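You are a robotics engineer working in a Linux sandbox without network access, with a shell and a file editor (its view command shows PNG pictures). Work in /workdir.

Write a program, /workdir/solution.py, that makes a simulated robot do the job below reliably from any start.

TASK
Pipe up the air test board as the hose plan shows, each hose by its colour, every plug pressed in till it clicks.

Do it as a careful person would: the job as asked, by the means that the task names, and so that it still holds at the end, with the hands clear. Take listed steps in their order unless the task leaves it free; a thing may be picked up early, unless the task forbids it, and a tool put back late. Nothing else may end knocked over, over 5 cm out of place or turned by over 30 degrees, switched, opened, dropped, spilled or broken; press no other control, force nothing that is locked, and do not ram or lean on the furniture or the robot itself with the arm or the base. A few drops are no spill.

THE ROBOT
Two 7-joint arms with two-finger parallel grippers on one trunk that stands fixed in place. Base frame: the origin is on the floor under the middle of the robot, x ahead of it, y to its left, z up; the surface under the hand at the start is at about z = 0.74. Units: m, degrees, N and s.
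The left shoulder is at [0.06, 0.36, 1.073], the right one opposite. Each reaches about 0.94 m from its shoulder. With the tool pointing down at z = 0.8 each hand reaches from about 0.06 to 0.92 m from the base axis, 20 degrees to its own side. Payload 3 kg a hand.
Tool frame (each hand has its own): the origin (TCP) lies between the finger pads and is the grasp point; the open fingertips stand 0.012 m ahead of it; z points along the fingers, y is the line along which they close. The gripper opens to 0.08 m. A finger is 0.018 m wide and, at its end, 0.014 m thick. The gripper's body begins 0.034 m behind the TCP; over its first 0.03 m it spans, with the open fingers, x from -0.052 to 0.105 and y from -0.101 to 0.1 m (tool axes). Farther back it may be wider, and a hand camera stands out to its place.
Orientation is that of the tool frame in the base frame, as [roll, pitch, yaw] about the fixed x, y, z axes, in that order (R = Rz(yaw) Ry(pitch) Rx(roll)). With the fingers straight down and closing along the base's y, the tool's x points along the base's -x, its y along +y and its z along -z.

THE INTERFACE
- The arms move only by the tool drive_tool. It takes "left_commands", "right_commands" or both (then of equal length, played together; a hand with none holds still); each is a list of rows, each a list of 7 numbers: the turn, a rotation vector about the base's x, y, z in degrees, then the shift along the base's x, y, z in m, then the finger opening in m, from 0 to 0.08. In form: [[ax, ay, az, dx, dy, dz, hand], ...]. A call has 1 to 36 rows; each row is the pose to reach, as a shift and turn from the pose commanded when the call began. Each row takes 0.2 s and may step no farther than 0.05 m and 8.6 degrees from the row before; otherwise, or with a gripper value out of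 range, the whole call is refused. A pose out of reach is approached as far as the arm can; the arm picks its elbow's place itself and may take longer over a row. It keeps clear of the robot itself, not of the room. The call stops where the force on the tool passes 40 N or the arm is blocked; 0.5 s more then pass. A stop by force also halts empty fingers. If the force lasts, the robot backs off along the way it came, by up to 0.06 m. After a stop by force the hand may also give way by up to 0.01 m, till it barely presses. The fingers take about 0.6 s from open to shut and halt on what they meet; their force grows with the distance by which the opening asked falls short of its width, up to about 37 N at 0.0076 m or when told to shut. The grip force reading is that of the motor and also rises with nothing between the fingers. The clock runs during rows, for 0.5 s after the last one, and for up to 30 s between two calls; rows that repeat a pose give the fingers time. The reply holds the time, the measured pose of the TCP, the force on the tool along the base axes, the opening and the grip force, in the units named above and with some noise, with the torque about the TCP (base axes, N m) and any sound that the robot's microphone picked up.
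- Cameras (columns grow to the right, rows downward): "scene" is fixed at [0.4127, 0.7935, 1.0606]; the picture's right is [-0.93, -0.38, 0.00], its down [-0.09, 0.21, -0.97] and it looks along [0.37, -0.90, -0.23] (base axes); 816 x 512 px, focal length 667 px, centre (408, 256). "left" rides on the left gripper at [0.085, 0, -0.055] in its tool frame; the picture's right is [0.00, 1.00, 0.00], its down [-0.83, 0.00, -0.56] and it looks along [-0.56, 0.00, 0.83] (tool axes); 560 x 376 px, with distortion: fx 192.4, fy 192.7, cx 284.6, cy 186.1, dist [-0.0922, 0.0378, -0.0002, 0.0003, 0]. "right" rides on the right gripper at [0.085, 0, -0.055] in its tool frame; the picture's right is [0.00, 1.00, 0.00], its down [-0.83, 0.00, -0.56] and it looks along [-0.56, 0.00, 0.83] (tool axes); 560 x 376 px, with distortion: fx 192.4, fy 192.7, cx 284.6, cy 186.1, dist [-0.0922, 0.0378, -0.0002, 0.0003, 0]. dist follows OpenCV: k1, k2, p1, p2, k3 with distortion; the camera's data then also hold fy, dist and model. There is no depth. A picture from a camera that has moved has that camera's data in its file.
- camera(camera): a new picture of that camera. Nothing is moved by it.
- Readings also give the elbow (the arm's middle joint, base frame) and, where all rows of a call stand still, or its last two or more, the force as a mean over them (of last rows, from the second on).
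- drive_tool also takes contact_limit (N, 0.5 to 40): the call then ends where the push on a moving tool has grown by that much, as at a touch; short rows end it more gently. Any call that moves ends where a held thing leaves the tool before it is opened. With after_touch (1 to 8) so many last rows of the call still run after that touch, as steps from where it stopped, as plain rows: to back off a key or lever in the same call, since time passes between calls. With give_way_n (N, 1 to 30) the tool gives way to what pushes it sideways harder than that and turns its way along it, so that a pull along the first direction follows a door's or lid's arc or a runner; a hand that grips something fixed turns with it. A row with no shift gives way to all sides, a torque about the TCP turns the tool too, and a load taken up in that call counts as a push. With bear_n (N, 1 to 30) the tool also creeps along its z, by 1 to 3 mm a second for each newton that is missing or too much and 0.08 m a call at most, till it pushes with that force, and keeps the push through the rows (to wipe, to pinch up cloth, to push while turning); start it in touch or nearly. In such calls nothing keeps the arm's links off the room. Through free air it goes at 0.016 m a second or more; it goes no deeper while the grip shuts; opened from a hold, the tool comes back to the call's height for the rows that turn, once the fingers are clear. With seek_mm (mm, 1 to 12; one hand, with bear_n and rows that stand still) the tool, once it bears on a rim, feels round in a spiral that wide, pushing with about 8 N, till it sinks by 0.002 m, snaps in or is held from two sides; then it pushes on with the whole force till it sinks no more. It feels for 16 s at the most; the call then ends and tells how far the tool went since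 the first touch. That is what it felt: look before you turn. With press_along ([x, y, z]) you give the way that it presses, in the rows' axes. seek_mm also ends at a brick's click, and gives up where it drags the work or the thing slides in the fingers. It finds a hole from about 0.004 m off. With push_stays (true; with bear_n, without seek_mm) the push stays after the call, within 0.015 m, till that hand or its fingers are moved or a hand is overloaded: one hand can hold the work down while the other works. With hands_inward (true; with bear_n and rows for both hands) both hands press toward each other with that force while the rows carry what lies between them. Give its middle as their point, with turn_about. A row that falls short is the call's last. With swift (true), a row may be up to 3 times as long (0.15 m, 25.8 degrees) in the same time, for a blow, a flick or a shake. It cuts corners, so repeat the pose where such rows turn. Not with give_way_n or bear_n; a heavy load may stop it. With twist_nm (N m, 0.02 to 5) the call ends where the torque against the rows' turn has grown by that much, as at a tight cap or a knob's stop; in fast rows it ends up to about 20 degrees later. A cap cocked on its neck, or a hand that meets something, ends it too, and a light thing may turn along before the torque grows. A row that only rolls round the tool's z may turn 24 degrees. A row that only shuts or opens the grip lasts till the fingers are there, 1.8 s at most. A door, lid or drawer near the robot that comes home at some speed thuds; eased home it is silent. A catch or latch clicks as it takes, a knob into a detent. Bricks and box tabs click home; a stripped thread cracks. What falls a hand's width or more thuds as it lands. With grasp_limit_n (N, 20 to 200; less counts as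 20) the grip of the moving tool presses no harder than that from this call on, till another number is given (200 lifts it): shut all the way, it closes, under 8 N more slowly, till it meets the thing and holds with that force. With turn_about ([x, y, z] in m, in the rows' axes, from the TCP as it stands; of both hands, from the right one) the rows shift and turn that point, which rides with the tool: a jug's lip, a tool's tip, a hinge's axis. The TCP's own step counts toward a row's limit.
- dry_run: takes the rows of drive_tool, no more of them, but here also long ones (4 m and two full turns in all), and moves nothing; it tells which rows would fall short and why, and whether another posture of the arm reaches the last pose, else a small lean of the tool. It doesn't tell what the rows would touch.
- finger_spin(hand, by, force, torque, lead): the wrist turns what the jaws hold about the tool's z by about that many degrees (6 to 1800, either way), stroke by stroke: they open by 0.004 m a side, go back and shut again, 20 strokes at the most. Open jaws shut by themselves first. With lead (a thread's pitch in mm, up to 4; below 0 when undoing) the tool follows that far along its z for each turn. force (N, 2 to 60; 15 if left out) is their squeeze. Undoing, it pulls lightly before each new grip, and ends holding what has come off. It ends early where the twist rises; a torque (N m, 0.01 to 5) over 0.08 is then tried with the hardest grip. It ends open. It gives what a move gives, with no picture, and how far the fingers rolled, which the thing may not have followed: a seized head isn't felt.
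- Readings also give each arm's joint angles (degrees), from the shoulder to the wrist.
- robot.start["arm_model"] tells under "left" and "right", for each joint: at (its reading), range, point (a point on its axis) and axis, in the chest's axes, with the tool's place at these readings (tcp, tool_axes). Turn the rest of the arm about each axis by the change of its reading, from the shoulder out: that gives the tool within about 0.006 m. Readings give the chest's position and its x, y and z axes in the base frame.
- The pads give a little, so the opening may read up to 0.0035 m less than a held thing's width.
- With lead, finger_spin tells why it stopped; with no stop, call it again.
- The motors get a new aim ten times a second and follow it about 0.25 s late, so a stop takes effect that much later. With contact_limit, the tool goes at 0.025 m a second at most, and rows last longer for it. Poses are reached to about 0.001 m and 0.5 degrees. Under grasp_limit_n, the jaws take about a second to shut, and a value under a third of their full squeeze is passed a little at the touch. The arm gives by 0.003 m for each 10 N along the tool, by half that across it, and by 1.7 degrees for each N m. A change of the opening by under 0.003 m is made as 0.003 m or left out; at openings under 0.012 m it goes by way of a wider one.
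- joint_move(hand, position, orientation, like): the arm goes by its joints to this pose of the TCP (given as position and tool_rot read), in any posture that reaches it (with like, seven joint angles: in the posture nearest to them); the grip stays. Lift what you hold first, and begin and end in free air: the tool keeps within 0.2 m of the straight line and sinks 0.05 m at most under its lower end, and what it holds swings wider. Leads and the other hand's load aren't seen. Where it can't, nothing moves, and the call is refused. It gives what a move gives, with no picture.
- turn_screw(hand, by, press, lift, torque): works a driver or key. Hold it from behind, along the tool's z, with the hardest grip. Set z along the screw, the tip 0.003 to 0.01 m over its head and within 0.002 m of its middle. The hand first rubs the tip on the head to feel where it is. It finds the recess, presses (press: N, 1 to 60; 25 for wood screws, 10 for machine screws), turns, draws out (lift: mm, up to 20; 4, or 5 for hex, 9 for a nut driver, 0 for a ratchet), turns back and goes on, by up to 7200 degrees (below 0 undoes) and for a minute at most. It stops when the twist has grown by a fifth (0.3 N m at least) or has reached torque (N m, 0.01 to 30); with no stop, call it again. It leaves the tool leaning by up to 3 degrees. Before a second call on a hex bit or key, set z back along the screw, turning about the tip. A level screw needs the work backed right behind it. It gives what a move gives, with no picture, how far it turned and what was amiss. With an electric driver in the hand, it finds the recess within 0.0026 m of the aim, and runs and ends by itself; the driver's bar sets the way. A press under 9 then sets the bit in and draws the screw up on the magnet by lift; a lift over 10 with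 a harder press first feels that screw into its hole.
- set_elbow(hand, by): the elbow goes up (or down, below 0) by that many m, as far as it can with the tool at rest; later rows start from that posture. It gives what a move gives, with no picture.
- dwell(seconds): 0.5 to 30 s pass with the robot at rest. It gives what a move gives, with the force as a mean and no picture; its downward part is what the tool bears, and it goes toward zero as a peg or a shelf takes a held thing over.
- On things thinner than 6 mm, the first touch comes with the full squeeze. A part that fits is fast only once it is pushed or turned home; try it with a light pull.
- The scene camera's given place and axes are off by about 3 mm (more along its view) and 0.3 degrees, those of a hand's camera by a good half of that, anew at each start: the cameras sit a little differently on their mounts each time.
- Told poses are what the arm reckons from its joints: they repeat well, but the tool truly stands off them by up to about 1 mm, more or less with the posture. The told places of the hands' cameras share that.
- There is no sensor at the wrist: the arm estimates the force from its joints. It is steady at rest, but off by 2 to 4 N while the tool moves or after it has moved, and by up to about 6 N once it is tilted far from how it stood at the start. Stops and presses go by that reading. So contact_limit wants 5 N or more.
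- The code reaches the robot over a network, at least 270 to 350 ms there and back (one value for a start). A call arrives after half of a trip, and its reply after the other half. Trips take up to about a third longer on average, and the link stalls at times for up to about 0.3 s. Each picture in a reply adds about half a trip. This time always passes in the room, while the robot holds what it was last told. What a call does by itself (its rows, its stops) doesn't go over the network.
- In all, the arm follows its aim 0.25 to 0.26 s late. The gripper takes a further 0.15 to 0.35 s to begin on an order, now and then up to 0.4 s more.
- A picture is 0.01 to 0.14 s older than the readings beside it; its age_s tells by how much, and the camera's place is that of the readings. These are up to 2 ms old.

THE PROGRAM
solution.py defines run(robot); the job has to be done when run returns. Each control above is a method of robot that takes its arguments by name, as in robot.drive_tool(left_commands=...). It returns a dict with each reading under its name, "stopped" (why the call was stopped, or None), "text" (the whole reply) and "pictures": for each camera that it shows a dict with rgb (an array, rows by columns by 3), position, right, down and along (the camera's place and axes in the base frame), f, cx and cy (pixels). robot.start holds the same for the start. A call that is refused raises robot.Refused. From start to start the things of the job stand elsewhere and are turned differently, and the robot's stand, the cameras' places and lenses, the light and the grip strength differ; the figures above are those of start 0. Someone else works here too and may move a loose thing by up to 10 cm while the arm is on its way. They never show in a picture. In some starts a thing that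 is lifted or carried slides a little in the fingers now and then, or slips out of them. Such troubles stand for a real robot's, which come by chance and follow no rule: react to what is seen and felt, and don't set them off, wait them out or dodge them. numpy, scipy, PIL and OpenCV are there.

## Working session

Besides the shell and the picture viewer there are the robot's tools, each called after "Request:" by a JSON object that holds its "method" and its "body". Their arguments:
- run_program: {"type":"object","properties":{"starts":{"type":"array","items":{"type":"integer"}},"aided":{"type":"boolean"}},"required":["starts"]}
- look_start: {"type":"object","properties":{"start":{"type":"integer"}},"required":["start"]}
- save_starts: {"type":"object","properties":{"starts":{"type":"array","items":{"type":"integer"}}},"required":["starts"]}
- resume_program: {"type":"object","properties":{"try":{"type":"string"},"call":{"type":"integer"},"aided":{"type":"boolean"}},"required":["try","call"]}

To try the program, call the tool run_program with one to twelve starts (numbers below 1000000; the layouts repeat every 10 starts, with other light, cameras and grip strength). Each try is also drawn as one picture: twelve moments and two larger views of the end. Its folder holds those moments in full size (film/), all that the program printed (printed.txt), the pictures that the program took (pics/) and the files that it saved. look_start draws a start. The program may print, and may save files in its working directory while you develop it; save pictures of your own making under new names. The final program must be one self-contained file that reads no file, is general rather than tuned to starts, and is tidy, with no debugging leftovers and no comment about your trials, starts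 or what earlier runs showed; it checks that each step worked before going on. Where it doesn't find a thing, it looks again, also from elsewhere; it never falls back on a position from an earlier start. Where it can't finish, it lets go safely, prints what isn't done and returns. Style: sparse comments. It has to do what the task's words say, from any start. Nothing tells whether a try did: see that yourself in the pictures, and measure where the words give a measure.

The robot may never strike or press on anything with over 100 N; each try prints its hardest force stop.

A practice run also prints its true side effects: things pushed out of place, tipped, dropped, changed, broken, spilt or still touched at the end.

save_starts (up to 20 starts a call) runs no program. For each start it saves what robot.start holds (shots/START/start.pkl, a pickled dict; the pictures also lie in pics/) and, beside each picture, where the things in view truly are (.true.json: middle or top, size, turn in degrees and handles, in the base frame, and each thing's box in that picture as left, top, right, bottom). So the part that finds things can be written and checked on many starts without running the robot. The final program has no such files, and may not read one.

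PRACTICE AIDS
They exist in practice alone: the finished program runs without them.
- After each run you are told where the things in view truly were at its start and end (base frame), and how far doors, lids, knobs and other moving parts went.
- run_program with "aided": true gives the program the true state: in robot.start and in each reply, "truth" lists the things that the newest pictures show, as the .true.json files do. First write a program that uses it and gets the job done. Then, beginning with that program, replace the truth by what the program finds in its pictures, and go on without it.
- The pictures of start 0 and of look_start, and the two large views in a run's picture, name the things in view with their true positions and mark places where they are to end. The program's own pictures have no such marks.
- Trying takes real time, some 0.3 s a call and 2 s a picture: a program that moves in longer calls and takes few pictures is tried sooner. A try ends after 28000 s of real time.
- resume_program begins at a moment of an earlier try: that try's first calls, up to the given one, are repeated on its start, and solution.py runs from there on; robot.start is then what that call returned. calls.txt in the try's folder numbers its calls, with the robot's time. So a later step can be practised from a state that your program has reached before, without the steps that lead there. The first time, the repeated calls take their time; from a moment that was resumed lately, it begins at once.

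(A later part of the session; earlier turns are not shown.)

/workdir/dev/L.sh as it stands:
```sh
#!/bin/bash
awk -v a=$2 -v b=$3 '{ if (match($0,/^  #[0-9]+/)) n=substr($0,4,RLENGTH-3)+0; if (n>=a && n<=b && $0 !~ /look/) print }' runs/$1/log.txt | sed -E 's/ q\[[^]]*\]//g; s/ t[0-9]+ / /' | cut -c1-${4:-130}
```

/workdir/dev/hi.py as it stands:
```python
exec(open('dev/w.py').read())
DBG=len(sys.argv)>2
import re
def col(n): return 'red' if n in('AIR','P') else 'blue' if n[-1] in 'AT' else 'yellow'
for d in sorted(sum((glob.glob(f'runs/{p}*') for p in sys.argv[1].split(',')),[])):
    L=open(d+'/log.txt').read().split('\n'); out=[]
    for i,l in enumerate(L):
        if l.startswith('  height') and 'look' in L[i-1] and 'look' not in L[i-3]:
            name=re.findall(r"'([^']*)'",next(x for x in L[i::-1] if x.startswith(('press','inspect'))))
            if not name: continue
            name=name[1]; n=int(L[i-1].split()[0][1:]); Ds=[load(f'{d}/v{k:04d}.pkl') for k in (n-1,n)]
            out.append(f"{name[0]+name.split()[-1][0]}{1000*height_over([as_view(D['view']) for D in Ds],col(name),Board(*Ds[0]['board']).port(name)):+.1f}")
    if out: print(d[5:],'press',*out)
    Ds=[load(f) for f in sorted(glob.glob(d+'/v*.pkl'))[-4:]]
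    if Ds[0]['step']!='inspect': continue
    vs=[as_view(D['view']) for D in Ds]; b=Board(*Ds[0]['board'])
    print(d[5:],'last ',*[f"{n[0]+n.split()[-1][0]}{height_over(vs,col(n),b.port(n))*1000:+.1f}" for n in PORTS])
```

```bash
cd /workdir && cp v/final_045.py solution.py; python3 dev/hi.py 048 | grep last | cut -c5-; n=$(grep -m1 -B40 "not seen" runs/048_start149/log.txt | grep "^fetch" | tail -1 | sed 's/.*#//'); echo $n; awk -v a=$n -v b=$((n+50)) '{ if (match($0,/^  #[0-9]+/)) n=substr($0,4,RLENGTH-3)+0; if (n>=a && n<=b) print }' runs/048_start149/log.txt | sed -E 's/ q\[[^]]*\]//g; s/ t[0-9]+ / /; s/gap.*need[0-9]+ //' | cut -c1-105 | head -64
```

```text
start131 last  SO+0.4 SB-0.0 GO-0.4 PO-0.5 PB+0.4 GB-0.5 1A-0.3 2A-0.5 3A-0.0 1B-0.4 2B-0.4 3B-0.0 AA-0.5 PP-0.0
start132 last  SO-0.8 SB-0.2 GO-0.5 PO+0.1 PB-0.1 GB-0.2 1A-0.3 2A-0.4 3A+0.5 1B-0.3 2B-0.8 3B-0.4 AA+0.2 PP-0.9
start134 last  SO-1.4 SB+0.0 GO-0.6 PO-0.3 PB-0.4 GB-0.6 1A-0.6 2A+0.1 3A+0.4 1B-0.6 2B-0.7 3B-0.4 AA-0.7 PP-0.3
start136 last  SO-1.0 SB+0.1 GO-0.7 PO-1.0 PB-0.5 GB-0.2 1A-0.6 2A-0.8 3A-0.7 1B-0.8 2B-0.8 3B-1.3 AA-0.5 PP-0.8
start137 last  SO+0.1 SB-0.3 GO-0.4 PO-1.1 PB-0.5 GB-0.2 1A+0.0 2A-1.0 3A-0.4 1B-0.8 2B-1.0 3B+0.2 AA-0.4 PP-0.6
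start138 last  SO-1.9 SB-0.0 GO-0.7 PO-0.2 PB-0.3 GB-0.4 1A-0.4 2A-0.4 3A-0.1 1B-0.4 2B-1.2 3B-0.3 AA-0.8 PP-0.8
start140 last  SO-0.4 SB-0.9 GO-0.3 PO-0.9 PB-0.6 GB+0.0 1A-0.3 2A-0.5 3A+0.2 1B-0.8 2B-0.7 3B-0.3 AA-1.0 PP-0.5
start141 last  SO-0.7 SB-1.3 GO-0.3 PO-0.6 PB-0.5 GB-0.0 1A-0.6 2A-0.3 3A-0.2 1B-0.5 2B-0.8 3B-0.8 AA-0.0 PP-0.0
start143 last  SO+0.4 SB-0.4 GO-0.7 PO-1.0 PB-0.3 GB-0.2 1A-0.1 2A-0.3 3A+0.4 1B-0.7 2B-0.6 3B-0.4 AA-0.8 PP-0.9
start147 last  SO-0.2 SB+0.2 GO-0.4 PO-0.4 PB-0.1 GB-0.1 1A+0.2 2A-0.6 3A+0.1 1B-0.5 2B-0.3 3B+0.1 AA-0.4 PP-0.4
start148 last  SO-1.4 SB-0.7 GO-1.1 PO+0.6 PB+0.1 GB-0.6 1A-0.1 2A+0.4 3A+1.2 1B-0.7 2B-0.5 3B+0.2 AA-1.2 PP-0.4
237
  #237 l [ 690.2  459.8 1030. ] y0 l-0 F[-1  0 -3] w23.8 r [ 689.6 -460.2 1029.4] y-0 l-0 F[-1  1  0] w80
fetch [] after #237
  #238 l [723.2 348.6 947.7] y90 l-34 F[0 2 0] w80.0 r [ 721.8 -472.1  947.6] y-90 l-34 F[-1  0  0] w80.0
  #239 look left
  #240 look right
  #241 r [ 689.7 -460.5 1030.1] y-0 l-0 F[-1  0  0] w80.0 
  #242 l [777.6 253.7 813.6] y64 l-0 F[ 0  0 -1] w20.9 
  #243 look left
  #244 l [777.9 252.8 753.9] y63 l-0 F[-1  1 -2] w12.8 
  #245 l [777.9 252.9 753.7] y63 l-0 F[ 0  1 -2] w3.2 
catch ['right'] after #245
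hoist ['left'] after #245
  #246 l [ 654.3  277.9 1190.3] y-70 l45 F[0 0 1] w3.2 
  #247 r [667.5 107.8 977. ] y50 l47 F[-1  2  0] w49.9 
  #248 look right
  #249 r [657.9  49.3 976.6] y50 l47 F[0 2 0] w49.9 
  #250 look right
  #251 r [596.8 101.6 976.9] y50 l47 F[-1  2 -1] w49.9 
  #252 look right
back_off [] after #252
TROUBLE the free yellow plug was not seen
  #253 l [ 654.5  277.5 1190.2] y-70 l45 F[-1  1  0] w3.2 r [596.7 101.7 977. ] y50 l47 F[-1  2  0] w49.9
  #254 l [ 654.5  277.6 1190.1] y-70 l45 F[-1  1  0] w3.2 r [596.7 101.7 977. ] y50 l47 F[-1  2  0] w49.9
  #255 r [ 689.5 -460.1 1029.3] y-0 l-0 F[-1  0 -1] w49.9 
catch ['right'] after #255
hoist ['left'] after #255
  #256 r [667.5 107.7 976.9] y50 l47 F[1 1 0] w49.9 
  #257 look right
  #258 r [658.4  50.2 977.3] y50 l47 F[0 1 0] w49.9 
  #259 look right
  #260 r [596.8 101.2 976.9] y50 l47 F[0 0 0] w49.9 
  #261 look right
back_off [] after #261
TROUBLE the free yellow plug was not seen
  #262 l [ 654.4  277.6 1189.9] y-70 l45 F[0 1 1] w3.2 r [596.7 101.3 976.9] y50 l47 F[0 0 0] w49.9 
  #263 l [ 654.4  277.7 1189.9] y-70 l45 F[0 1 1] w3.2 r [596.7 101.3 976.9] y50 l47 F[0 0 0] w49.9 
  #264 r [ 689.7 -460.8 1029.4] y-0 l-0 F[0 0 0] w49.9 
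catch ['right'] after #264
hoist ['left'] after #264
  #265 r [666.9 107.5 977.1] y50 l47 F[0 2 0] w49.9 
  #266 look right
  #267 r [657.9  50.2 977. ] y50 l47 F[0 1 0] w49.9 
  #268 look right
  #269 r [596.5 101.8 977.2] y50 l47 F[-1  2  0] w49.9 
  #270 look right
back_off [] after #270
TROUBLE the free yellow plug was not seen
  #271 l [ 654.4  277.6 1189.9] y-70 l45 F[-2  1  0] w3.2 r [596.5 101.8 977.1] y50 l47 F[-1  1  0] w49.9
  #272 l [ 654.4  277.7 1189.9] y-70 l45 F[-2  0  0] w3.2 r [596.5 101.8 977.1] y50 l47 F[-1  1  0] w49.9
  #273 r [ 689.3 -460.7 1029.8] y-0 l-0 F[-1  1  0] w49.9 
lay_down [] after #273
hoist ['left'] after #273
  #274 l [ 654.5  277.8 1190.4] y-70 l10 F[ 1  0 -1] w3.2 
  #275 l [679.6 435.7 774.8] y-0 l0 F[ 1  2 -2] w3.2 
  #276 l [679.6 435.7 774.9] y-0 l0 F[ 1  2 -2] w49.6 r [ 689.3 -460.6 1029.4] y-0 l-0 F[-1  0  0] w49.9 
back_off [] after #276
TROUBLE the free yellow plug was not seen
  #277 l [679.7 435.8 775. ] y-0 l0 F[ 1  2 -2] w49.6 r [ 689.3 -460.6 1029.4] y-0 l-0 F[-1  0  0] w49.9 
  #278 l [679.  435.8 957.4] y-0 l0 F[ 0  0 -2] w49.6 r [ 689.6 -460.3 1099.7] y-0 l-0 F[ 0 -1  0] w49.9 
  #279 l [ 690.1  459.6 1029.8] y-0 l0 F[ 0  1 -1] w49.6 r [ 689.3 -459.9 1029.3] y-0 l-0 F[0 0 1] w49.9 
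fetch [] after #279
  #280 l [723.  348.7 947.4] y90 l-34 F[-1  2  0] w79.5 r [ 722.2 -471.9  947.2] y-90 l-34 F[-1  1  2] w8
  #281 look left
  #282 look right
```

```bash
cd /workdir && ls && wc -l src/*.py && dev/L.sh 048_start149 225 330
```

```text
__pycache__
dev
mk.sh
pics
runs
shots
solution.py
src
start0
v
  168 src/a_geometry.py
  371 src/b_vision.py
  216 src/c_motion.py
  598 src/d_job.py
 1353 total
  #225 gap157 room33 need256 l [ 653.8 -108.5  853.7] y-10 l45 F[ 0 -2 -1] w13.0 
  #226 gap45 room83 need221 r [ 732. -241.  917.] y80 l32 F[0 0 1] w80.0 
  measured True at [-0.1  0.  11.9] angle 44.9 side -0.1 tip [16.5 -0.  28.6] score 0.75
enter ['left', '2 B'] after #228
sweep ['left', '2 B'] after #228
  #229 gap52 room13 need232 l [ 654.5 -108.5  831.9] y-10 l45 F[ 1 -1 -2] w13.0 r [ 732.2 -255.8  916.8] y80 l32 F[-1  1  0] w80.0
  #230 gap66 room18 need218 l [ 655.8 -108.8  824.6] y-10 l45 F[2 0 6] w13.0 
press ['left', '2 B'] after #230
  #231 gap76 room2 need220 l [ 655.5 -108.6  815.3] y-10 l46 F[ 4  0 16] w13.0  heard: snap
  #232 gap77 room-2 need0 l [ 655.6 -108.4  815.3] y-10 l45 F[ 0  0 -1] w23.8 
  height -0.7
  #235 gap75 room17 need0 l [590.9  -4.3 959.9] y-10 l45 F[ 1 -1 -2] w23.8 
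  #236 gap177 room112 need0 l [ 690.1  460.1 1030. ] y-0 l-0 F[-1  1  0] w23.8 r [ 689.4 -460.1 1030.1] y-1 l-0 F[-1  0  1] w80.0 
  #237 gap177 room112 need0 l [ 690.2  459.8 1030. ] y0 l-0 F[-1  0 -3] w23.8 r [ 689.6 -460.2 1029.4] y-0 l-0 F[-1  1  0] w80.0 
fetch [] after #237
  #238 gap693 room199 need0 l [723.2 348.6 947.7] y90 l-34 F[0 2 0] w80.0 r [ 721.8 -472.1  947.6] y-90 l-34 F[-1  0  0] w80.0 
  #241 gap644 room216 need0 r [ 689.7 -460.5 1030.1] y-0 l-0 F[-1  0  0] w80.0 
  #242 gap534 room67 need0 l [777.6 253.7 813.6] y64 l-0 F[ 0  0 -1] w20.9 
  #244 gap545 room7 need0 l [777.9 252.8 753.9] y63 l-0 F[-1  1 -2] w12.8 
  #245 gap554 room7 need0 l [777.9 252.9 753.7] y63 l-0 F[ 0  1 -2] w3.2 
catch ['right'] after #245
hoist ['left'] after #245
  #246 gap516 room32 need0 l [ 654.3  277.9 1190.3] y-70 l45 F[0 0 1] w3.2 
  #247 gap140 room135 need0 r [667.5 107.8 977. ] y50 l47 F[-1  2  0] w49.9 
  #249 gap182 room137 need0 r [657.9  49.3 976.6] y50 l47 F[0 2 0] w49.9 
  #251 gap135 room150 need0 r [596.8 101.6 976.9] y50 l47 F[-1  2 -1] w49.9 
back_off [] after #252
TROUBLE the free yellow plug was not seen
  #253 gap207 room165 need0 l [ 654.5  277.5 1190.2] y-70 l45 F[-1  1  0] w3.2 r [596.7 101.7 977. ] y50 l47 F[-1  2  0] w49.9 
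  #254 gap207 room165 need0 l [ 654.5  277.6 1190.1] y-70 l45 F[-1  1  0] w3.2 r [596.7 101.7 977. ] y50 l47 F[-1  2  0] w49.9 
  #255 gap199 room155 need0 r [ 689.5 -460.1 1029.3] y-0 l-0 F[-1  0 -1] w49.9 
catch ['right'] after #255
hoist ['left'] after #255
  #256 gap140 room135 need0 r [667.5 107.7 976.9] y50 l47 F[1 1 0] w49.9 
  #258 gap182 room137 need0 r [658.4  50.2 977.3] y50 l47 F[0 1 0] w49.9 
  #260 gap135 room150 need0 r [596.8 101.2 976.9] y50 l47 F[0 0 0] w49.9 
back_off [] after #261
TROUBLE the free yellow plug was not seen
  #262 gap207 room165 need0 l [ 654.4  277.6 1189.9] y-70 l45 F[0 1 1] w3.2 r [596.7 101.3 976.9] y50 l47 F[0 0 0] w49.9 
  #263 gap207 room165 need0 l [ 654.4  277.7 1189.9] y-70 l45 F[0 1 1] w3.2 r [596.7 101.3 976.9] y50 l47 F[0 0 0] w49.9 
  #264 gap199 room155 need0 r [ 689.7 -460.8 1029.4] y-0 l-0 F[0 0 0] w49.9 
catch ['right'] after #264
hoist ['left'] after #264
  #265 gap140 room135 need0 r [666.9 107.5 977.1] y50 l47 F[0 2 0] w49.9 
  #267 gap182 room137 need0 r [657.9  50.2 977. ] y50 l47 F[0 1 0] w49.9 
  #269 gap135 room150 need0 r [596.5 101.8 977.2] y50 l47 F[-1  2  0] w49.9 
back_off [] after #270
TROUBLE the free yellow plug was not seen
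  #271 gap207 room165 need0 l [ 654.4  277.6 1189.9] y-70 l45 F[-2  1  0] w3.2 r [596.5 101.8 977.1] y50 l47 F[-1  1  0] w49.9 
  #272 gap207 room165 need0 l [ 654.4  277.7 1189.9] y-70 l45 F[-2  0  0] w3.2 r [596.5 101.8 977.1] y50 l47 F[-1  1  0] w49.9 
  #273 gap199 room155 need0 r [ 689.3 -460.7 1029.8] y-0 l-0 F[-1  1  0] w49.9 
lay_down [] after #273
hoist ['left'] after #273
  #274 gap602 room409 need0 l [ 654.5  277.8 1190.4] y-70 l10 F[ 1  0 -1] w3.2 
  #275 gap601 room29 need0 l [679.6 435.7 774.8] y-0 l0 F[ 1  2 -2] w3.2 
  #276 gap720 room29 need0 l [679.6 435.7 774.9] y-0 l0 F[ 1  2 -2] w49.6 r [ 689.3 -460.6 1029.4] y-0 l-0 F[-1  0  0] w49.9 
back_off [] after #276
TROUBLE the free yellow plug was not seen
  #277 gap720 room29 need0 l [679.7 435.8 775. ] y-0 l0 F[ 1  2 -2] w49.6 r [ 689.3 -460.6 1029.4] y-0 l-0 F[-1  0  0] w49.9 
  #278 gap699 room66 need0 l [679.  435.8 957.4] y-0 l0 F[ 0  0 -2] w49.6 r [ 689.6 -460.3 1099.7] y-0 l-0 F[ 0 -1  0] w49.9 
  #279 gap719 room226 need0 l [ 690.1  459.6 1029.8] y-0 l0 F[ 0  1 -1] w49.6 r [ 689.3 -459.9 1029.3] y-0 l-0 F[0 0 1] w49.9 
fetch [] after #279
  #280 gap693 room199 need0 l [723.  348.7 947.4] y90 l-34 F[-1  2  0] w79.5 r [ 722.2 -471.9  947.2] y-90 l-34 F[-1  1  2] w80.0 
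  #283 gap582 room212 need0 l [642.6 288.  987.8] y90 l-34 F[0 2 0] w79.5 r [ 642.  -411.5  987.5] y-90 l-34 F[-1  1  1] w80.0 
  #286 gap634 room239 need0 l [773.1 418.5 987.7] y90 l-34 F[-2  1  0] w79.5 r [ 771.8 -542.3  987.2] y-90 l-34 F[-1  1  1] w80.0 
  #289 gap422 room181 need0 l [722.8 208.6 988.1] y90 l-34 F[0 1 0] w79.5 r [ 722.1 -332.2  987.7] y-90 l-34 F[0 1 0] w80.0 
back_off [] after #291
TROUBLE no yellow hose was found in reach
  #292 gap422 room181 need0 l [722.9 208.8 988. ] y90 l-34 F[0 1 0] w79.5 r [ 722.1 -332.   987. ] y-90 l-34 F[-1  1  0] w80.0 
  #293 gap422 room181 need0 l [722.9 208.8 988. ] y90 l-34 F[0 1 0] w79.5 r [ 722.1 -332.   987. ] y-90 l-34 F[-1  1  0] w80.0 
  #294 gap492 room207 need0 l [ 690.3  460.2 1030.2] y-0 l0 F[-2  1 -2] w79.5 r [ 689.8 -460.1 1029.1] y-0 l-0 F[0 1 0] w80.0 
fetch [] after #294
  #295 gap693 room199 need0 l [723.4 348.6 947.8] y90 l-34 F[1 2 0] w79.5 r [ 721.6 -471.9  947. ] y-90 l-34 F[0 0 0] w80.0 
  #298 gap582 room212 need0 l [642.7 288.7 987.2] y90 l-34 F[0 0 1] w79.5 r [ 641.9 -411.7  986.7] y-90 l-34 F[0 0 0] w80.0 
  #301 gap634 room239 need0 l [773.5 418.2 987.9] y90 l-34 F[ 1  2 -1] w79.5 r [ 772.2 -542.4  986.3] y-90 l-34 F[0 1 0] w80.0 
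  #304 gap422 room181 need0 l [723.2 208.2 988. ] y90 l-34 F[ 0  1 -2] w79.5 r [ 722.  -332.   986.8] y-90 l-34 F[0 0 0] w80.0 
back_off [] after #306
TROUBLE no yellow hose was found in reach
  #307 gap422 room181 need0 l [723.2 208.3 987.8] y90 l-34 F[-1  1 -2] w79.5 r [ 722.1 -332.2  986.7] y-90 l-34 F[0 0 0] w80.0 
  #308 gap422 room181 need0 l [723.2 208.3 987.8] y90 l-34 F[-1  1 -2] w79.5 r [ 722.1 -332.2  986.7] y-90 l-34 F[0 0 0] w80.0 
  #309 gap492 room207 need0 l [ 689.8  459.8 1030.3] y-0 l0 F[ 0  1 -1] w79.5 r [ 689.3 -460.3 1029.4] y-0 l-0 F[-1  1  1] w80.0 
fetch [] after #309
  #310 gap693 room199 need0 l [723.3 348.8 947.4] y90 l-34 F[-1  1  0] w79.5 r [ 721.8 -472.2  947.4] y-90 l-34 F[0 1 1] w80.0 
  #313 gap582 room212 need0 l [642.9 288.4 987.6] y90 l-34 F[0 1 0] w79.5 r [ 641.9 -411.5  986.5] y-90 l-34 F[0 1 0] w80.0 
  #316 gap634 room239 need0 l [773.7 418.1 987.9] y90 l-34 F[ 0  2 -1] w79.5 r [ 771.3 -542.5  987.1] y-90 l-34 F[1 1 1] w80.0 
  #319 gap422 room181 need0 l [722.8 208.6 988.1] y90 l-34 F[0 1 0] w79.5 r [ 721.8 -332.   987. ] y-90 l-34 F[0 2 0] w80.0 
back_off [] after #321
TROUBLE no yellow hose was found in reach
  #322 gap422 room181 need0 l [722.8 208.8 988. ] y90 l-34 F[0 1 0] w79.5 r [ 721.9 -332.2  986.9] y-90 l-34 F[0 2 0] w80.0 
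  #323 gap422 room181 need0 l [722.8 208.8 988. ] y90 l-34 F[0 1 0] w79.5 r [ 721.9 -332.2  986.9] y-90 l-34 F[0 2 0] w80.0 
  #324 gap492 room207 need0 l [ 689.4  460.  1029.9] y-0 l0 F[ 0  0 -1] w79.5 r [ 689.4 -460.  1029.4] y-0 l0 F[-1  0  0] w80.0 
lay_down [] after #324
  #325 gap719 room284 need0 l [ 689.4  459.9 1029.9] y-0 l0 F[-1  0 -1] w49.6 r [ 689.4 -460.3 1029.5] y-0 l0 F[-1  0  0] w49.9 
back_off [] after #325
TROUBLE no yellow hose was found in reach
  #326 gap719 room284 need0 l [ 689.4  459.9 1029.9] y-0 l0 F[-1  0 -1] w49.6 r [ 689.4 -460.3 1029.5] y-0 l0 F[-1  0  0] w49.9 
  #327 gap719 room284 need0 l [ 689.4  459.9 1029.9] y-0 l0 F[-1  0 -1] w49.6 r [ 689.4 -460.3 1029.5] y-0 l0 F[-1  0  0] w49.9 
fetch [] after #327
  #328 gap693 room199 need0 l [723.  348.5 947.8] y90 l-34 F[0 2 0] w79.5 r [ 721.6 -472.7  946.9] y-90 l-34 F[0 2 0] w80.0 
```

```bash
cd /workdir && cat src/d_job.py
```

```text
class Job:
    def __init__(self, robot):
        self.hands = Hands(robot)
        self.arms, self.held, self.move = self.hands.arms, self.hands.held, self.hands.move
        self.board = self.sign = self.link = self.unlatched = None
        self.plan, self.seated, self.pinches, self.inspected = [], set(), Counter(), True
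        self.faults = Trouble, robot.Refused, ValueError

    def room(self, p, opening=LOOSE, ports=None):
        """Least distance in mm of a hand from the table, the board, the sign and the plugs in these ports."""
        points = p[:3] + hand_shell(opening) @ axes_of(p).T
        plugs = [(x - r, x + r, y - r, y + r, -9, top)
                 for x, y in map(PORTS.get, self.seated if ports is None else ports) for r, top in ((7, 27), (3, 42))]
        return min(box_gap(self.board.local(points), [*BLOCKS, *plugs]), box_gap(self.sign.local(points), [SHEET]),
                   (points[:, 2].min() - TABLE) / MM + 6)

    def go_home(self, *hands):
        starts = {}
        for hand in hands:
            p, arm = self.hands.pose(hand), self.arms[hand]
            if span_of(p, arm.home, 0.005, 2) > 1:
                lifted = shifted(p, (0, 0.07 * SIDE[hand], max(0, 1.0 - p[2])))
                starts[hand] = leaning(lifted, min(p[4], arm.eased(p)[4]))
        if starts:
            self.move(starts, {h: self.arms[h].home for h in starts})
        for hand in starts:
            self.hands.unwind(hand)

    def look_round(self, x, y, z, yaw, lean, opening=0.08):
        poses = {h: pose(self.board.at(x, SIDE[h] * y - 7, z), self.board.yaw + SIDE[h] * yaw, lean) for h in HANDS}
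        used = [h for h in HANDS if self.arms[h].reaches(leaning(poses[h], min(lean, 15)), poses[h])]
        if used:
            self.move({**{h: poses[h] for h in used}, "grip": dict.fromkeys(used, opening), "wait": 1})
        return [self.hands.look(h) for h in used]

    def survey(self, dx, dy, dz):
        """Find the board, true up the hand cameras on it, and read the plan; the viewpoints move by so many mm."""
        self.board = spot_board([View(picture) for picture in self.hands.robot.start["pictures"].values()])
        above = self.look_round(60 + dx, 135 + dy, 135 + dz, 0, 5)
        self.board = spot_board(above) if above else self.board
        ahead = self.look_round(100 + dx, 135 + dy, 165 + dz, -10, 45)
        self.go_home(*HANDS)
        aside = self.look_round(50 + dx, 350 + dy, 120 + dz, 90, -34)
        board, errors = self.board, self.hands.errors
        for reach in (0.007, 0.003):
            board, errors, matches = adjust(above + ahead + aside, board, errors, reach)
        if matches >= 18 and ahead:
            self.board, self.hands.errors = board, errors
            self.sign = spot_sign(ahead, board)
            plan = read_plan(ahead, self.sign)
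            if 2 * len(plan) == len(PORTS):
                self.plan = plan

    def grasps(self, hand, view, colour, plug):
        """Ways to take a lying plug, or failing that its hose: (cost, pose, opening, grip)."""
        clutter = np.max([view.purity(c) for c in COLOURS], 0)
        across = np.cross(Z, plug.axis)
        for lean, back, price in ((-45, 0, 0), (-20, 0, 30), (0, 0, 30), (0, 0.05, 45), (0, 0.07, 47), (0, 0.09, 49)):
            at = plug.at - (back or 0.004) * plug.axis
            if back:
                line = np.r_[at[:2], TABLE + 0.003] + np.arange(-10, 11)[:, None] * MM * across
                on = view.sample(view.purity(colour), line) > 0.5
                if not 2 < on.sum() < 10:
                    continue
                at = line[on].mean(0)
            for twist, aside in itertools.product((0,) if back else range(-30, 31, 10), (0, 0.002, -0.002)):
                yaw = wound(hand, yaw_of(-plug.axis) + twist)
                opening = 0.013 if back else round(0.022 + 0.0002 * abs(twist), 3)
                height = 0.0015 + 0.012 * np.cos(np.radians(lean)) - 0.009 * np.sin(np.radians(lean))
                middle = at + aside * across
                p = pose(np.r_[middle[:2], TABLE + height] - heading(yaw) * lean * 0.004 / 45, yaw, lean)
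                finger = opening / 2 + np.arange(0, 15) * MM
                marks = grid(middle, heading(yaw), heading(yaw + 90), np.arange(-11, 16) * MM, np.r_[finger, -finger])
                crowd = np.mean(view.sample(clutter, marks) > 0.65)
                cost = price + 0.2 * abs(twist) + 500 * abs(aside) + 250 * crowd + 10 * abs(at[0] - 0.7)
                yield cost, p, opening, Plug(GRIP, grip_axis(90 + lean), 0 if back else 1)

    def best_grasp(self, choices):
        """The cheapest of (cost, pose, opening, grip, hand, ...) that has room and is in reach."""
        for choice in sorted(choices, key=lambda c: c[0]):
            p, opening, hand = choice[1], choice[2], choice[4]
            if self.room(p, opening) > 5 and self.arms[hand].reaches(shifted(p, 0.1 * Z), p):
                return choice
        return None

    def fetch(self, link):
        """Pick a hose for this link off the table."""
        self.link, colour = link, link[0]
        for x, y, z in ((60, 410, 150), (-20, 350, 190), (110, 480, 190), (60, 270, 190)):
            choices = []
            for view in self.look_round(x, y, z, 90, -34):
                for plug in lying_plugs(view, colour, view.at, 0.35):
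                    extra = 25 * (1 - uncovered(view, colour, plug))
                    choices += [(cost + extra, *rest, view.hand, plug)
                                for cost, *rest in self.grasps(view.hand, view, colour, plug)]
            choice = self.best_grasp(choices)
            if choice:
                break
        else:
            raise Trouble(f"no {colour} hose was found in reach")
        _, p, opening, _, hand, plug = choice
        self.go_home(OTHER[hand])
        for _ in range(3):
            self.move({hand: shifted(p, 0.06 * Z), "grip": {hand: opening + 0.008}, "wait": 1})
            view = self.hands.look(hand)
            near = [q for q in lying_plugs(view, colour, plug.at, 0.1) if np.linalg.norm(q.at - plug.at) < 0.012]
            choice = self.best_grasp((*way, hand) for q in near for way in self.grasps(hand, view, colour, q))
            if not choice:
                raise Trouble(f"the {colour} hose is not where it lay")
            steady, (_, p, opening, grip, _), plug = span_of(p, choice[1], 0.008, 12) < 1, choice, near[0]
            if steady:
                break
        self.move({hand: shifted(p, 0.025 * Z), "grip": {hand: opening}, "wait": 1},
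                  {hand: p, "step": 0.008, "wait": 1})
        self.close(hand, grip)

    def close(self, hand, grip):
        self.move({"grip": {hand: 0.0}, "wait": 3})
        width = self.hands.width(hand)
        if not (0.0105 < width < 0.015 if grip.score else 0.0012 < width < 0.007):
            self.move({"grip": {hand: LOOSE}, "wait": 2})
            raise Trouble(f"the {hand} hand missed its plug")
        self.held[hand] = grip

    def station(self, hand, turn=0):
        """Where a hand holds up the hose so that the free plug hangs beside the board."""
        side = SIDE[hand]
        low = np.array([0.67, side * min(0.27, side * self.board.at(0, side * 290)[1]), 0.93])
        yaw, lean = turn - 70 * side, min(45, grip_angle(self.held[hand]))
        return pose(low + HANG[self.link[0]] * Z - 0.045 * heading(yaw), yaw, lean), low

    def hoist(self, hand):
        """Lift the hose straight up till it hangs free, and carry it to the station."""
        arm, now, (high, _) = self.arms[hand], self.hands.pose(hand), self.station(hand)
        if span_of(now, high, 0.01, 3) < 1:
            return
        self.go_home(OTHER[hand])
        if np.linalg.norm(now[:3] - high[:3]) < 0.09:
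            self.move({hand: high, "smooth": True})
        elif box_gap(self.board.local(now[None, :3]) * [1, 1, 0], [PLATE]) < 60:
            ups = [arm.eased(pose((0.68, y, high[2]), now[3], 0)) for y in np.linspace(now[1], high[1], 8)]
            self.move({hand: next((up for up in ups if arm.reaches(up)), ups[-1])}, feel=GENTLE)
            self.move({hand: leaning(high, 15), "step": 0.02}, {hand: high, "smooth": True})
        else:
            up = shifted(now, 0.1 * Z)
            middle = pose(np.r_[(now[:2] + high[:2]) / 2, max(up[2], high[2] - 0.12)], (now[3] + high[3]) / 2, 0)
            self.move({hand: up, "step": 0.025}, {hand: middle, "step": 0.03},
                      {hand: leaning(high, 10), "step": 0.03}, {hand: high, "smooth": True})

    def sight(self, hand, yaw, low):
        """Find the hanging plug from afar, then from close by once it has stopped swinging."""
        colour = self.link[0]
        for aside, back in ((0.08, 0.09), (0.11, 0.14), (0.03, 0.14)):
            at = low + 0.04 * Z - back * heading(yaw) + aside * heading(yaw + 90 * SIDE[hand])
            p = carrying(GRIP, at, yaw, 47)
            self.move({hand: self.arms[hand].eased(p), "grip": {hand: 0.05}}, {hand: p, "wait": 4})
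            first = self.hands.look(hand)
            found = hanging_plugs(first, colour, low, 0.12)
            if found:
                break
        else:
            raise Trouble(f"the free {colour} plug was not seen")
        plug = min(found, key=lambda q: q.at[2])
        self.move({hand: shifted(carrying(GRIP, plug.at, yaw, 47), -0.05 * heading(yaw)), "wait": 2})
        last = None
        for _ in range(6):
            second = self.hands.look(hand)
            found, ray = hanging_plugs(second, colour, plug.at, 0.05), unit(plug.at - second.at)
            if found and last and np.linalg.norm(np.cross(found[0].at - last[0].at, ray)) < 0.0008:
                break
            last = found
            self.move({"grip": {hand: 0.05}, "wait": 2})
        if not found:
            raise Trouble(f"the free {colour} plug was lost from sight")
        loose = firmness(np.eye(3), (0.02, 0.02, 0.02)), firmness(np.eye(3), (0.15, 0.15, 0.15))
        guesses = found[0], found[0]._replace(axis=plug.axis)
        plug = max((fit_plug([first, second], colour, q, *loose) for q in guesses), key=lambda q: q.score)
        return plug if plug.score > 0.7 else found[0]

    def catch(self, hand):
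        """Hang the hose from the other hand, and take the free plug with this one."""
        holder = OTHER[hand]
        self.hoist(holder)
        (high, low), yaw = self.station(holder), 50 * SIDE[holder]
        plug = self.sight(hand, yaw, low)
        if slant_of(plug, yaw) < -10:
            # A bent hose points its plug at the hand: turn it away.
            turns = [turn for turn in SIDE[holder] * np.array([0, -55, -30, 45, 85])
                     if not turn or self.arms[holder].reaches(high, self.station(holder, turn)[0])]
            turn = min(turns, key=lambda turn: abs(slant_of(plug, yaw - turn) - 5))
            self.move({hand: shifted(self.hands.pose(hand), -0.09 * heading(yaw))},
                      {holder: self.station(holder, turn)[0], "smooth": True})
            plug = self.sight(hand, yaw, low)
        slant = slant_of(plug, yaw)
        lean, opening = np.clip(47 + slant, 45, 60), 0.036 + 0.025 * abs(plug.axis @ heading(yaw + 90))
        self.move({hand: carrying(GRIP, plug.at, yaw, lean), "step": 0.015, "grip": {hand: opening}, "wait": 1})
        self.close(hand, Plug(GRIP, grip_axis(lean - slant), 1))

    def abreast(self, y):
        half = 0.06 if self.link[0] == "red" else 0.08
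        return {h: pose((0.68, np.clip(y, -0.22, 0.22) + half * SIDE[h], 1.03), -80 * SIDE[h], 15) for h in HANDS}

    def let_go(self, hand):
        """Let this hand's end of the hose hang from the other hand."""
        high, _ = self.station(OTHER[hand])
        apart = self.abreast(np.mean([self.hands.pose(h)[1] for h in HANDS]))
        self.move(apart, {OTHER[hand]: leaning(high, 15),
                          hand: shifted(apart[hand], high[:3] - apart[OTHER[hand]][:3] - 0.03 * Z)})
        self.held[hand] = None
        p = self.hands.pose(hand)
        self.move({"grip": {hand: 0.05}, "wait": 4}, {hand: shifted(p, -0.1 * heading(p[3]))}, {OTHER[hand]: high})

    def beside(self, hand, work, at):
        """The pose in which the other hand waits and watches while this one works at a place."""
        other, side = OTHER[hand], -SIDE[hand]
        opening, gap = (0.0, 12) if self.held[other] else (0.08, 30)
        spots = [(70, 120, 120, 80, 32), (20, 125, 120, 70, 40), (-10, 130, 120, 60, 40), (-40, 130, 120, 50, 40),
                 (-70, 130, 120, 40, 40)][1 if self.board.local(at)[0] > 100 else 0:]
        if self.held[other] and self.link[0] == "red":
            spots = [(70, 45, 95, 95, 25), (70, 45, 95, 85, 25)]
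        for x, y, z, yaw, lean in spots:
            p = pose(at + self.board.axes @ np.array([x, side * y, z]) * MM, self.board.yaw - side * yaw, lean)
            while min(hands_gap((p, opening), (shifted(work, up * Z), LOOSE)) for up in (-0.04, 0, 0.025)) < gap:
                p = shifted(p, 0.005 * side * Y)
            if self.arms[other].reaches(shifted(p, 0.1 * Z), p):
                break
        return p

    def bring(self, hand, p, at):
        """Bring a hand from above to a pose near a place; the other hand goes along or goes home."""
        other, arm = OTHER[hand], self.arms[hand]
        now = {h: self.hands.pose(h) for h in HANDS}
        goal = {hand: p, other: self.beside(hand, p, at)} if self.held[other] else {hand: p}
        if span_of(now[hand], p, 0.05, 14) < 1:
            return self.move({**goal, "wait": 1}, feel=GENTLE)
        tethered = self.held[hand] and self.seated & set(self.link)
        level = at[2] + (0.1 if tethered and self.link[0] == "red" else 0.14)
        over = np.r_[p[:2], max(level, p[2]), p[3:]]
        rise = max(0, level - now[hand][2]) * Z
        if self.held[other]:
            aside = shifted(goal[other], 0.03 * SIDE[other] * Y)
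            both = {hand: arm.eased(over), other: shifted(aside, (over[2] - p[2]) * Z)}
            if not self.held[hand]:
                self.move({other: aside}, {hand: both[hand]})
                legs = []
            elif span_of(now[hand], p, 0.3, 60) < 1 and max(q[2] for q in now.values()) < 1.05:
                legs = [{h: shifted(now[h], rise) for h in HANDS}, both]
            else:
                self.move(self.abreast((now[hand][1] + now[other][1] + at[1]) / 3), both)
                legs = []
        else:
            self.go_home(other)
            start = shifted(now[hand], rise)
            legs = [{hand: start}, {hand: arm.eased(start)}, {hand: arm.eased(over)}]
            if not self.held[hand]:
                self.move(*legs)
                legs = []
        self.move(*legs, {hand: over}, {**goal, "wait": 1}, feel=GENTLE)

    def watch(self, hand, at):
        """Bring the free hand's camera to where it sees this hand's plug from the side."""
        other = OTHER[hand]
        p = self.beside(hand, self.hands.pose(hand), at)
        if not self.held[other] and span_of(self.hands.pose(other), p, 0.03, 10) > 1:
< truncated lines 267-300 >
...ard.port(name), self.held[hand]
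        views = [anchor(self.hands.look(h), self.board, PORTS.keys() - self.seated, port) for h in HANDS]
        at, axes = self.hands.measured(hand)
        firm = firmness(axes.T, (0.003, 0.001, 0.003)), firmness(axes.T, (0.12, 0.005, 0.12))
        fits = []
        for slide, swing in itertools.product((0, 0.005, -0.005), (0, 18, -18, 40)):
            axis = grip_axis(grip_angle(plug) + swing)
            guess = Plug(at + axes @ (plug.at + (0.0105 + slide) * axis - 0.0105 * plug.axis), axes @ axis, 0)
            fits.append(fit_plug(views, colour, guess, *firm))
            if fits[0].score > 0.8:
                break
        fit = max(fits, key=lambda f: f.score - 0.08 * (f is not fits[0]))
        if fit.score > 0.45:
            fit = centred(views[HANDS.index(hand)], colour, fit, axes[:, 1])
            self.held[hand] = Plug((fit.at - at) @ axes, fit.axis @ axes, fit.score)
        return fit.score > 0.45

    def hover(self, hand, yaw, at):
        plug = self.held[hand]
        self.bring(hand, carrying(tip_of(plug), at + 0.025 * Z, yaw, grip_angle(plug)), at)

    def insert(self, hand, name):
        """Measure the plug over its port, from higher up where hoses hide it, and put it in."""
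        port, lift, pivots = self.board.port(name), 0, 0
        offsets = [(0, 0), (-1, 0), (1.5, 0), (-2.5, 0), (0, 1.5), (0, -1.5), (3, 0)]
        for _ in range(12):
            plug = self.held[hand]
            yaw = self.port_yaw(hand, name, plug)
            if yaw is None and 20 < grip_angle(plug) < 75 and pivots < 2:
                self.pivot(hand)
                pivots += 1
                continue
            if yaw is None or not offsets or lift > 0.07:
                break
            at = port + (lift + 0.015 * (len(offsets) % 3 == 2)) * Z
            self.hover(hand, yaw, at)
            self.watch(hand, at)
            if not self.measure(hand, name):
                lift += 0.02
            elif abs(grip_angle(self.held[hand]) - grip_angle(plug)) < 8:
                if at[2] > port[2] and self.held[OTHER[hand]]:
                    self.hover(hand, yaw, port)
                if self.enter(hand, name, yaw, *offsets.pop(0)) and self.press(hand, name):
                    return
        self.held[hand] = self.held[hand]._replace(score=0)
        raise Trouble(f"this grip does not bring the plug into port {name}")

    def sweep(self, hand, name, centre):
        """Circle the plug's tip just over the mouth, to brush slack hoses from under the barrel."""
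        other, tries = OTHER[hand], self.pinches[name]
        radii = np.arange(min(0.027, 0.015 + 0.006 * tries), 0, -0.003)
        rays = [[shifted(centre, radius * heading(yaw)) for radius in radii]
                for yaw in np.arange(0, 406, 45) * (-1) ** tries + 90 * tries]
        circle = [next((p for p in ray if self.room(p, 0.013) > 3), centre) for ray in rays]
        aside = shifted(self.hands.pose(other), radii[0] * SIDE[other] * Y)
        with contextlib.suppress(OutOfReach):
            self.move({hand: centre, other: aside, "step": 0.008},
                      *[{hand: p, "step": 0.008} for p in (*circle, centre)])

    def depth(self, hand, name):
        at, axes = self.hands.measured(hand)
        return (self.board.port(name) - at - axes @ tip_of(self.held[hand]))[2]

    def enter(self, hand, name, yaw, ahead, aside):
        """Dip the plug's tip at the mouth, so many mm off the aim, and tell whether it went in."""
        plug = self.held[hand]
        ahead -= grip_angle(plug) < 33
        aim = self.board.port(name) + MM * (ahead * heading(yaw) + aside * heading(yaw + 90))
        mouth = carrying(tip_of(plug), aim, yaw, grip_angle(plug))
        if self.seated:
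            self.sweep(hand, name, shifted(mouth, 0.0025 * Z))
        self.move({hand: shifted(mouth, 0.004 * Z), "step": 0.008, "wait": 1},
                  {hand: shifted(mouth, -0.0085 * Z), "step": 0.004, "wait": 1})
        if self.depth(hand, name) > 0.003:
            return True
        self.move({hand: shifted(mouth, 0.01 * Z), "step": 0.008})
        return False

    def clicks(self, *legs):
        before = self.hands.heard["snap"]
        self.move(*legs)
        return self.hands.heard["snap"] > before

    def push(self, hand, start, force=None):
        """Push down by a set way, or on from there to about that force; the arm yields outward, so aim inward."""
        reach = 0.016
        if force:
            reach = start[2] - self.hands.pose(hand)[2] + np.clip((force - self.hands.force(hand)[2]) / 1500, 0, 0.005)
        way = -Z - 0.2 * unit((start[:3] - self.arms[hand].points[0]) * [1, 1, 0])
        return self.clicks({hand: shifted(start, reach * way), "step": 0.004, "wait": 2})

    def wiggle(self, hand):
        p = self.hands.pose(hand)
        return self.clicks(*[{hand: shifted(p, 0.003 * heading(yaw)), "step": 0.002} for yaw in (0, 180, 90, 270)],
                           {hand: p, "wait": 1})

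    def play(self, hand, p):
        """How far the hand goes to and fro sideways; a plug in its port holds it."""
        side, ends = heading(p[3] + 90), []
        for way in (1, -1):
            self.move({hand: shifted(p, 0.0035 * way * side), "wait": 2})
            ends.append(self.hands.measured(hand)[0] @ side)
        self.move({hand: p})
        return ends[0] - ends[1]

    def press(self, hand, name):
        """Press an entered plug home by its barrel, or else with the fingertips on its shoulder.

        Where it stops short, as on a hose under the barrel, draw it out again and return False."""
        hands, port = self.hands, self.board.port(name)

        def slack():
            return np.r_[hands.measured(hand)[0], hands.pose(hand)[3:]]

        def release():
            self.move({hand: slack(), "step": 0.006}, {"grip": {hand: LOOSE}, "wait": 4})

        start = np.r_[slack()[:2], hands.pose(hand)[2:]]
        clicked = self.push(hand, start)
        if not clicked and self.pinches[name] < 2 and self.depth(hand, name) < 0.0086:
            self.pinches[name] += 1
            self.move({hand: shifted(start, 0.025 * Z), "step": 0.006})
            return False
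        clicked = clicked or self.push(hand, start, 26) or self.wiggle(hand)
        if not clicked and self.play(hand, shifted(slack(), 0.001 * Z)) > 0.0055:
            raise Trouble(f"the plug went beside port {name}")
        self.seated.add(name)
        self.held[hand], self.unlatched, self.inspected = None, None if clicked else name, False
        release()
        if not clicked:
            start = carrying(FINGERTIP, port + (TIP - RIMS[-1][0] - 0.008) * Z, *start[3:])
            self.move({hand: start, "step": 0.008, "wait": 1}, {"grip": {hand: 0.0}, "wait": 4})
            if any(self.push(hand, start, force) for force in (None, 27, 31)) or self.wiggle(hand):
                self.unlatched = None
            release()
        self.check_seats([hands.look(h) for h in HANDS], {name}, 0.0025 if self.link[0] == "red" else 0.0015)
        self.pinches.update({self.unlatched})
        self.withdraw(hand, name)
        if self.unlatched:
            raise Trouble(f"the plug is not home in {name}")
        return True

    def withdraw(self, hand, name):
        """Lift the open hand off a plug. Where a hose catches on it, give the hose slack and leave another way."""
        p, other, out = self.hands.pose(hand), OTHER[hand], 0.02 * SIDE[hand] * Y
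        clear, aside = shifted(p, -0.035 * axes_of(p)[:, 2]), shifted(self.hands.pose(other), -out)
        up = shifted(clear, 2 * out + 0.12 * Z - (0 if is_far(name) else 0.04) * X)
        back = leaning(shifted(clear, out - 0.06 * X + 0.02 * Z), p[4] - 12)
        ways = [[{hand: up}], [{hand: back}, {hand: shifted(back, out + 0.1 * Z)}],
                [{hand: shifted(clear, 0.06 * Z - 0.75 * out), other: aside}, {hand: up}]]
        if name.startswith("PUSHER"):
            # The slide's hoses arch against the fingers here, and pull toward the middle of the board.
            ways.reverse()
        for way, rise, feel in zip(ways, (0, 0.015, 0.015), (10, 13, GENTLE)):
            with contextlib.suppress(Trouble):
                return self.move({hand: shifted(clear, rise * Z)}, *way, {hand: shifted(way[-1][hand], 3 * out)},
                                 feel=feel)
        raise Trouble(f"a hose clings to the {hand} hand")

    def check_seats(self, views, names, most=0.0015):
        for colour, *ports in self.plan:
            for name in names.intersection(ports):
                if self.pinches[name] < 4 and height_over(views, colour, self.board.port(name)) > most:
                    self.unlatched = name

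    def unplug(self, name):
        """Take a plug out again, to get hold of its hose."""
        usual, port = self.hand_for(name), self.board.port(name)
        for hand, angle in itertools.product((usual, OTHER[usual]), (47, 30, 14)):
            yaw = self.port_yaw(hand, name, Plug(GRIP, grip_axis(angle), 1))
            if yaw is not None and not self.held[hand]:
                break
        else:
            raise Trouble(f"no hand can get at the plug in {name}")
        p = carrying(GRIP, port + (SEAT + 0.002) * Z, yaw, angle)
        self.move({"grip": {hand: LOOSE}})
        self.bring(hand, shifted(p, -0.045 * axes_of(p)[:, 2]), port)
        self.move({hand: p, "step": 0.01, "wait": 1})
        try:
            self.close(hand, Plug(GRIP + 0.002 * grip_axis(angle), grip_axis(angle), 1))
        finally:
            self.seated.remove(name)
            self.unlatched = None
        self.move({hand: shifted(p, 0.03 * Z), "step": 0.004}, {hand: shifted(p, 0.05 * Z)})

    def inspect(self):
        """Look the board over for ports that stand open and plugs that stand high."""
        self.go_home(*HANDS)
        views = self.look_round(70, 135, 175, 0, 5) + self.look_round(80, 150, 175, -70, 20)
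        for view in views:
            self.seated -= find_mouths(view, self.board, self.seated, 0.002).keys()
        self.check_seats(views, self.seated)
        self.pinches.update({self.unlatched})
        self.hands.heard["pop"], self.inspected = 0, True
        self.go_home(*HANDS)

    def lay_down(self):
        """Put the held hose out of the hands."""
        holders = [h for h in HANDS if self.held[h]]
        try:
            if len(holders) == 2:
                self.let_go(holders.pop())
            for hand in holders:
                p = self.hands.pose(hand)
                if self.seated & set(self.link):
                    p[2] = self.board.origin[2] + 0.08
                else:
                    self.hoist(hand)
                    high, low = self.station(hand)
                    self.move({hand: leaning(high, 10)})
                    p = pose((0.68, low[1] + 0.2 * SIDE[hand], TABLE + 0.035), 0, 0)
                self.move({hand: p}, feel=GENTLE)
        finally:
            self.held.update(dict.fromkeys(HANDS))
            self.move({"grip": dict.fromkeys(HANDS, 0.05), "wait": 4})

    def free_wrist(self, hand):
        """Empty a hand whose wrist has rolled over, lift it, and take it home by the joints."""
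        self.held[hand] = None
        p = self.hands.pose(hand)
        self.move({"grip": {hand: LOOSE}, "wait": 4})
        with contextlib.suppress(OutOfReach):
            self.move({hand: leaning(shifted(p, max(0, 1.0 - p[2]) * Z), p[4] + 15)}, feel=GENTLE)
        self.hands.unwind(hand)

    def back_off(self):
        """Lift the hands clear of the work."""
        for hand in filter(self.hands.flipped, HANDS):
            self.free_wrist(hand)
        now = {h: self.hands.pose(h) for h in HANDS}
        level = self.board.origin[2] + (0.08 if any(self.held.values()) else 0.16)
        rise = max(0, level - min(p[2] for p in now.values()))
        self.move({"grip": {h: 0.0 if self.held[h] else max(LOOSE, self.hands.opening[h]) for h in HANDS}, "wait": 3})
        self.move({h: shifted(p, np.clip(1.1 - p[2], 0, rise) * Z) for h, p in now.items()}, feel=GENTLE)
        self.go_home(*[h for h in HANDS if not self.held[h]])

    def hand_for(self, name):
        """The first port takes the hand on whose side it lies, the second port the other hand."""
        _, first, second = self.link
        lead = self.board.port(first)[1] - (self.board.port(second)[1] if PORTS[first][0] == PORTS[second][0] else 0)
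        hand = "left" if lead > 0 else "right"
        return hand if name == first else OTHER[hand]

    def step(self):
        todo, holders = self.todo(), [h for h in HANDS if self.held[h]]
        rough = [h for h in holders if not self.held[h].score]
        if not holders and (self.hands.heard["pop"] or not todo):
            return self.inspect()
        if not holders:
            begun = [link for link in todo if self.seated & set(link)]
            self.link = max(begun, key=lambda link: self.unlatched in link, default=None)
        if not self.link:
            return self.fetch(todo[0])
        placed = [name for name in self.link[1:] if name in self.seated]
        if self.unlatched or placed and (rough or not holders):
            self.unplug(self.unlatched or placed[0])
        elif placed:
            self.insert(holders[0], next(name for name in self.link[1:] if name not in placed))
            self.go_home(*HANDS)
        elif len(holders) == 1:
            self.catch(OTHER[holders[0]])
        elif rough:
            self.let_go(rough[0])
        else:
            self.insert(self.hand_for(self.link[1]), self.link[1])

    def todo(self):
        return [link for link in self.plan if self.unlatched in link or not self.seated >= set(link[1:])]

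    def attempt(self, *steps):
        for step in steps:
            with contextlib.suppress(*self.faults):
                step()

    def work(self):
        for shift in ((0, 0, 0), (-30, 30, 40), (20, 10, 20), (-10, 15, -10)):
            if not self.plan:
                self.attempt(functools.partial(self.survey, *shift))
        troubles = Counter()
        for _ in range(150):
            if troubles[self.link] >= 12 or self.inspected and not self.todo():
                break
            try:
                self.step()
            except self.faults as trouble:
                print(f"Trying again: {trouble}".split("(")[0])
                troubles[self.link] += 1
                self.attempt(self.back_off)
                if troubles[self.link] % 3 == 0 and not self.unlatched:
                    self.attempt(self.lay_down, self.back_off)
        self.attempt(self.lay_down, lambda: self.go_home(*HANDS))
        for colour, first, second in self.todo():
            print(f"Not done: the {colour} hose from {second} to {first}.")
        if not self.plan:
            print("Nothing is done: the board and its plan could not be made out.")


def run(robot):
    Job(robot).work()
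```

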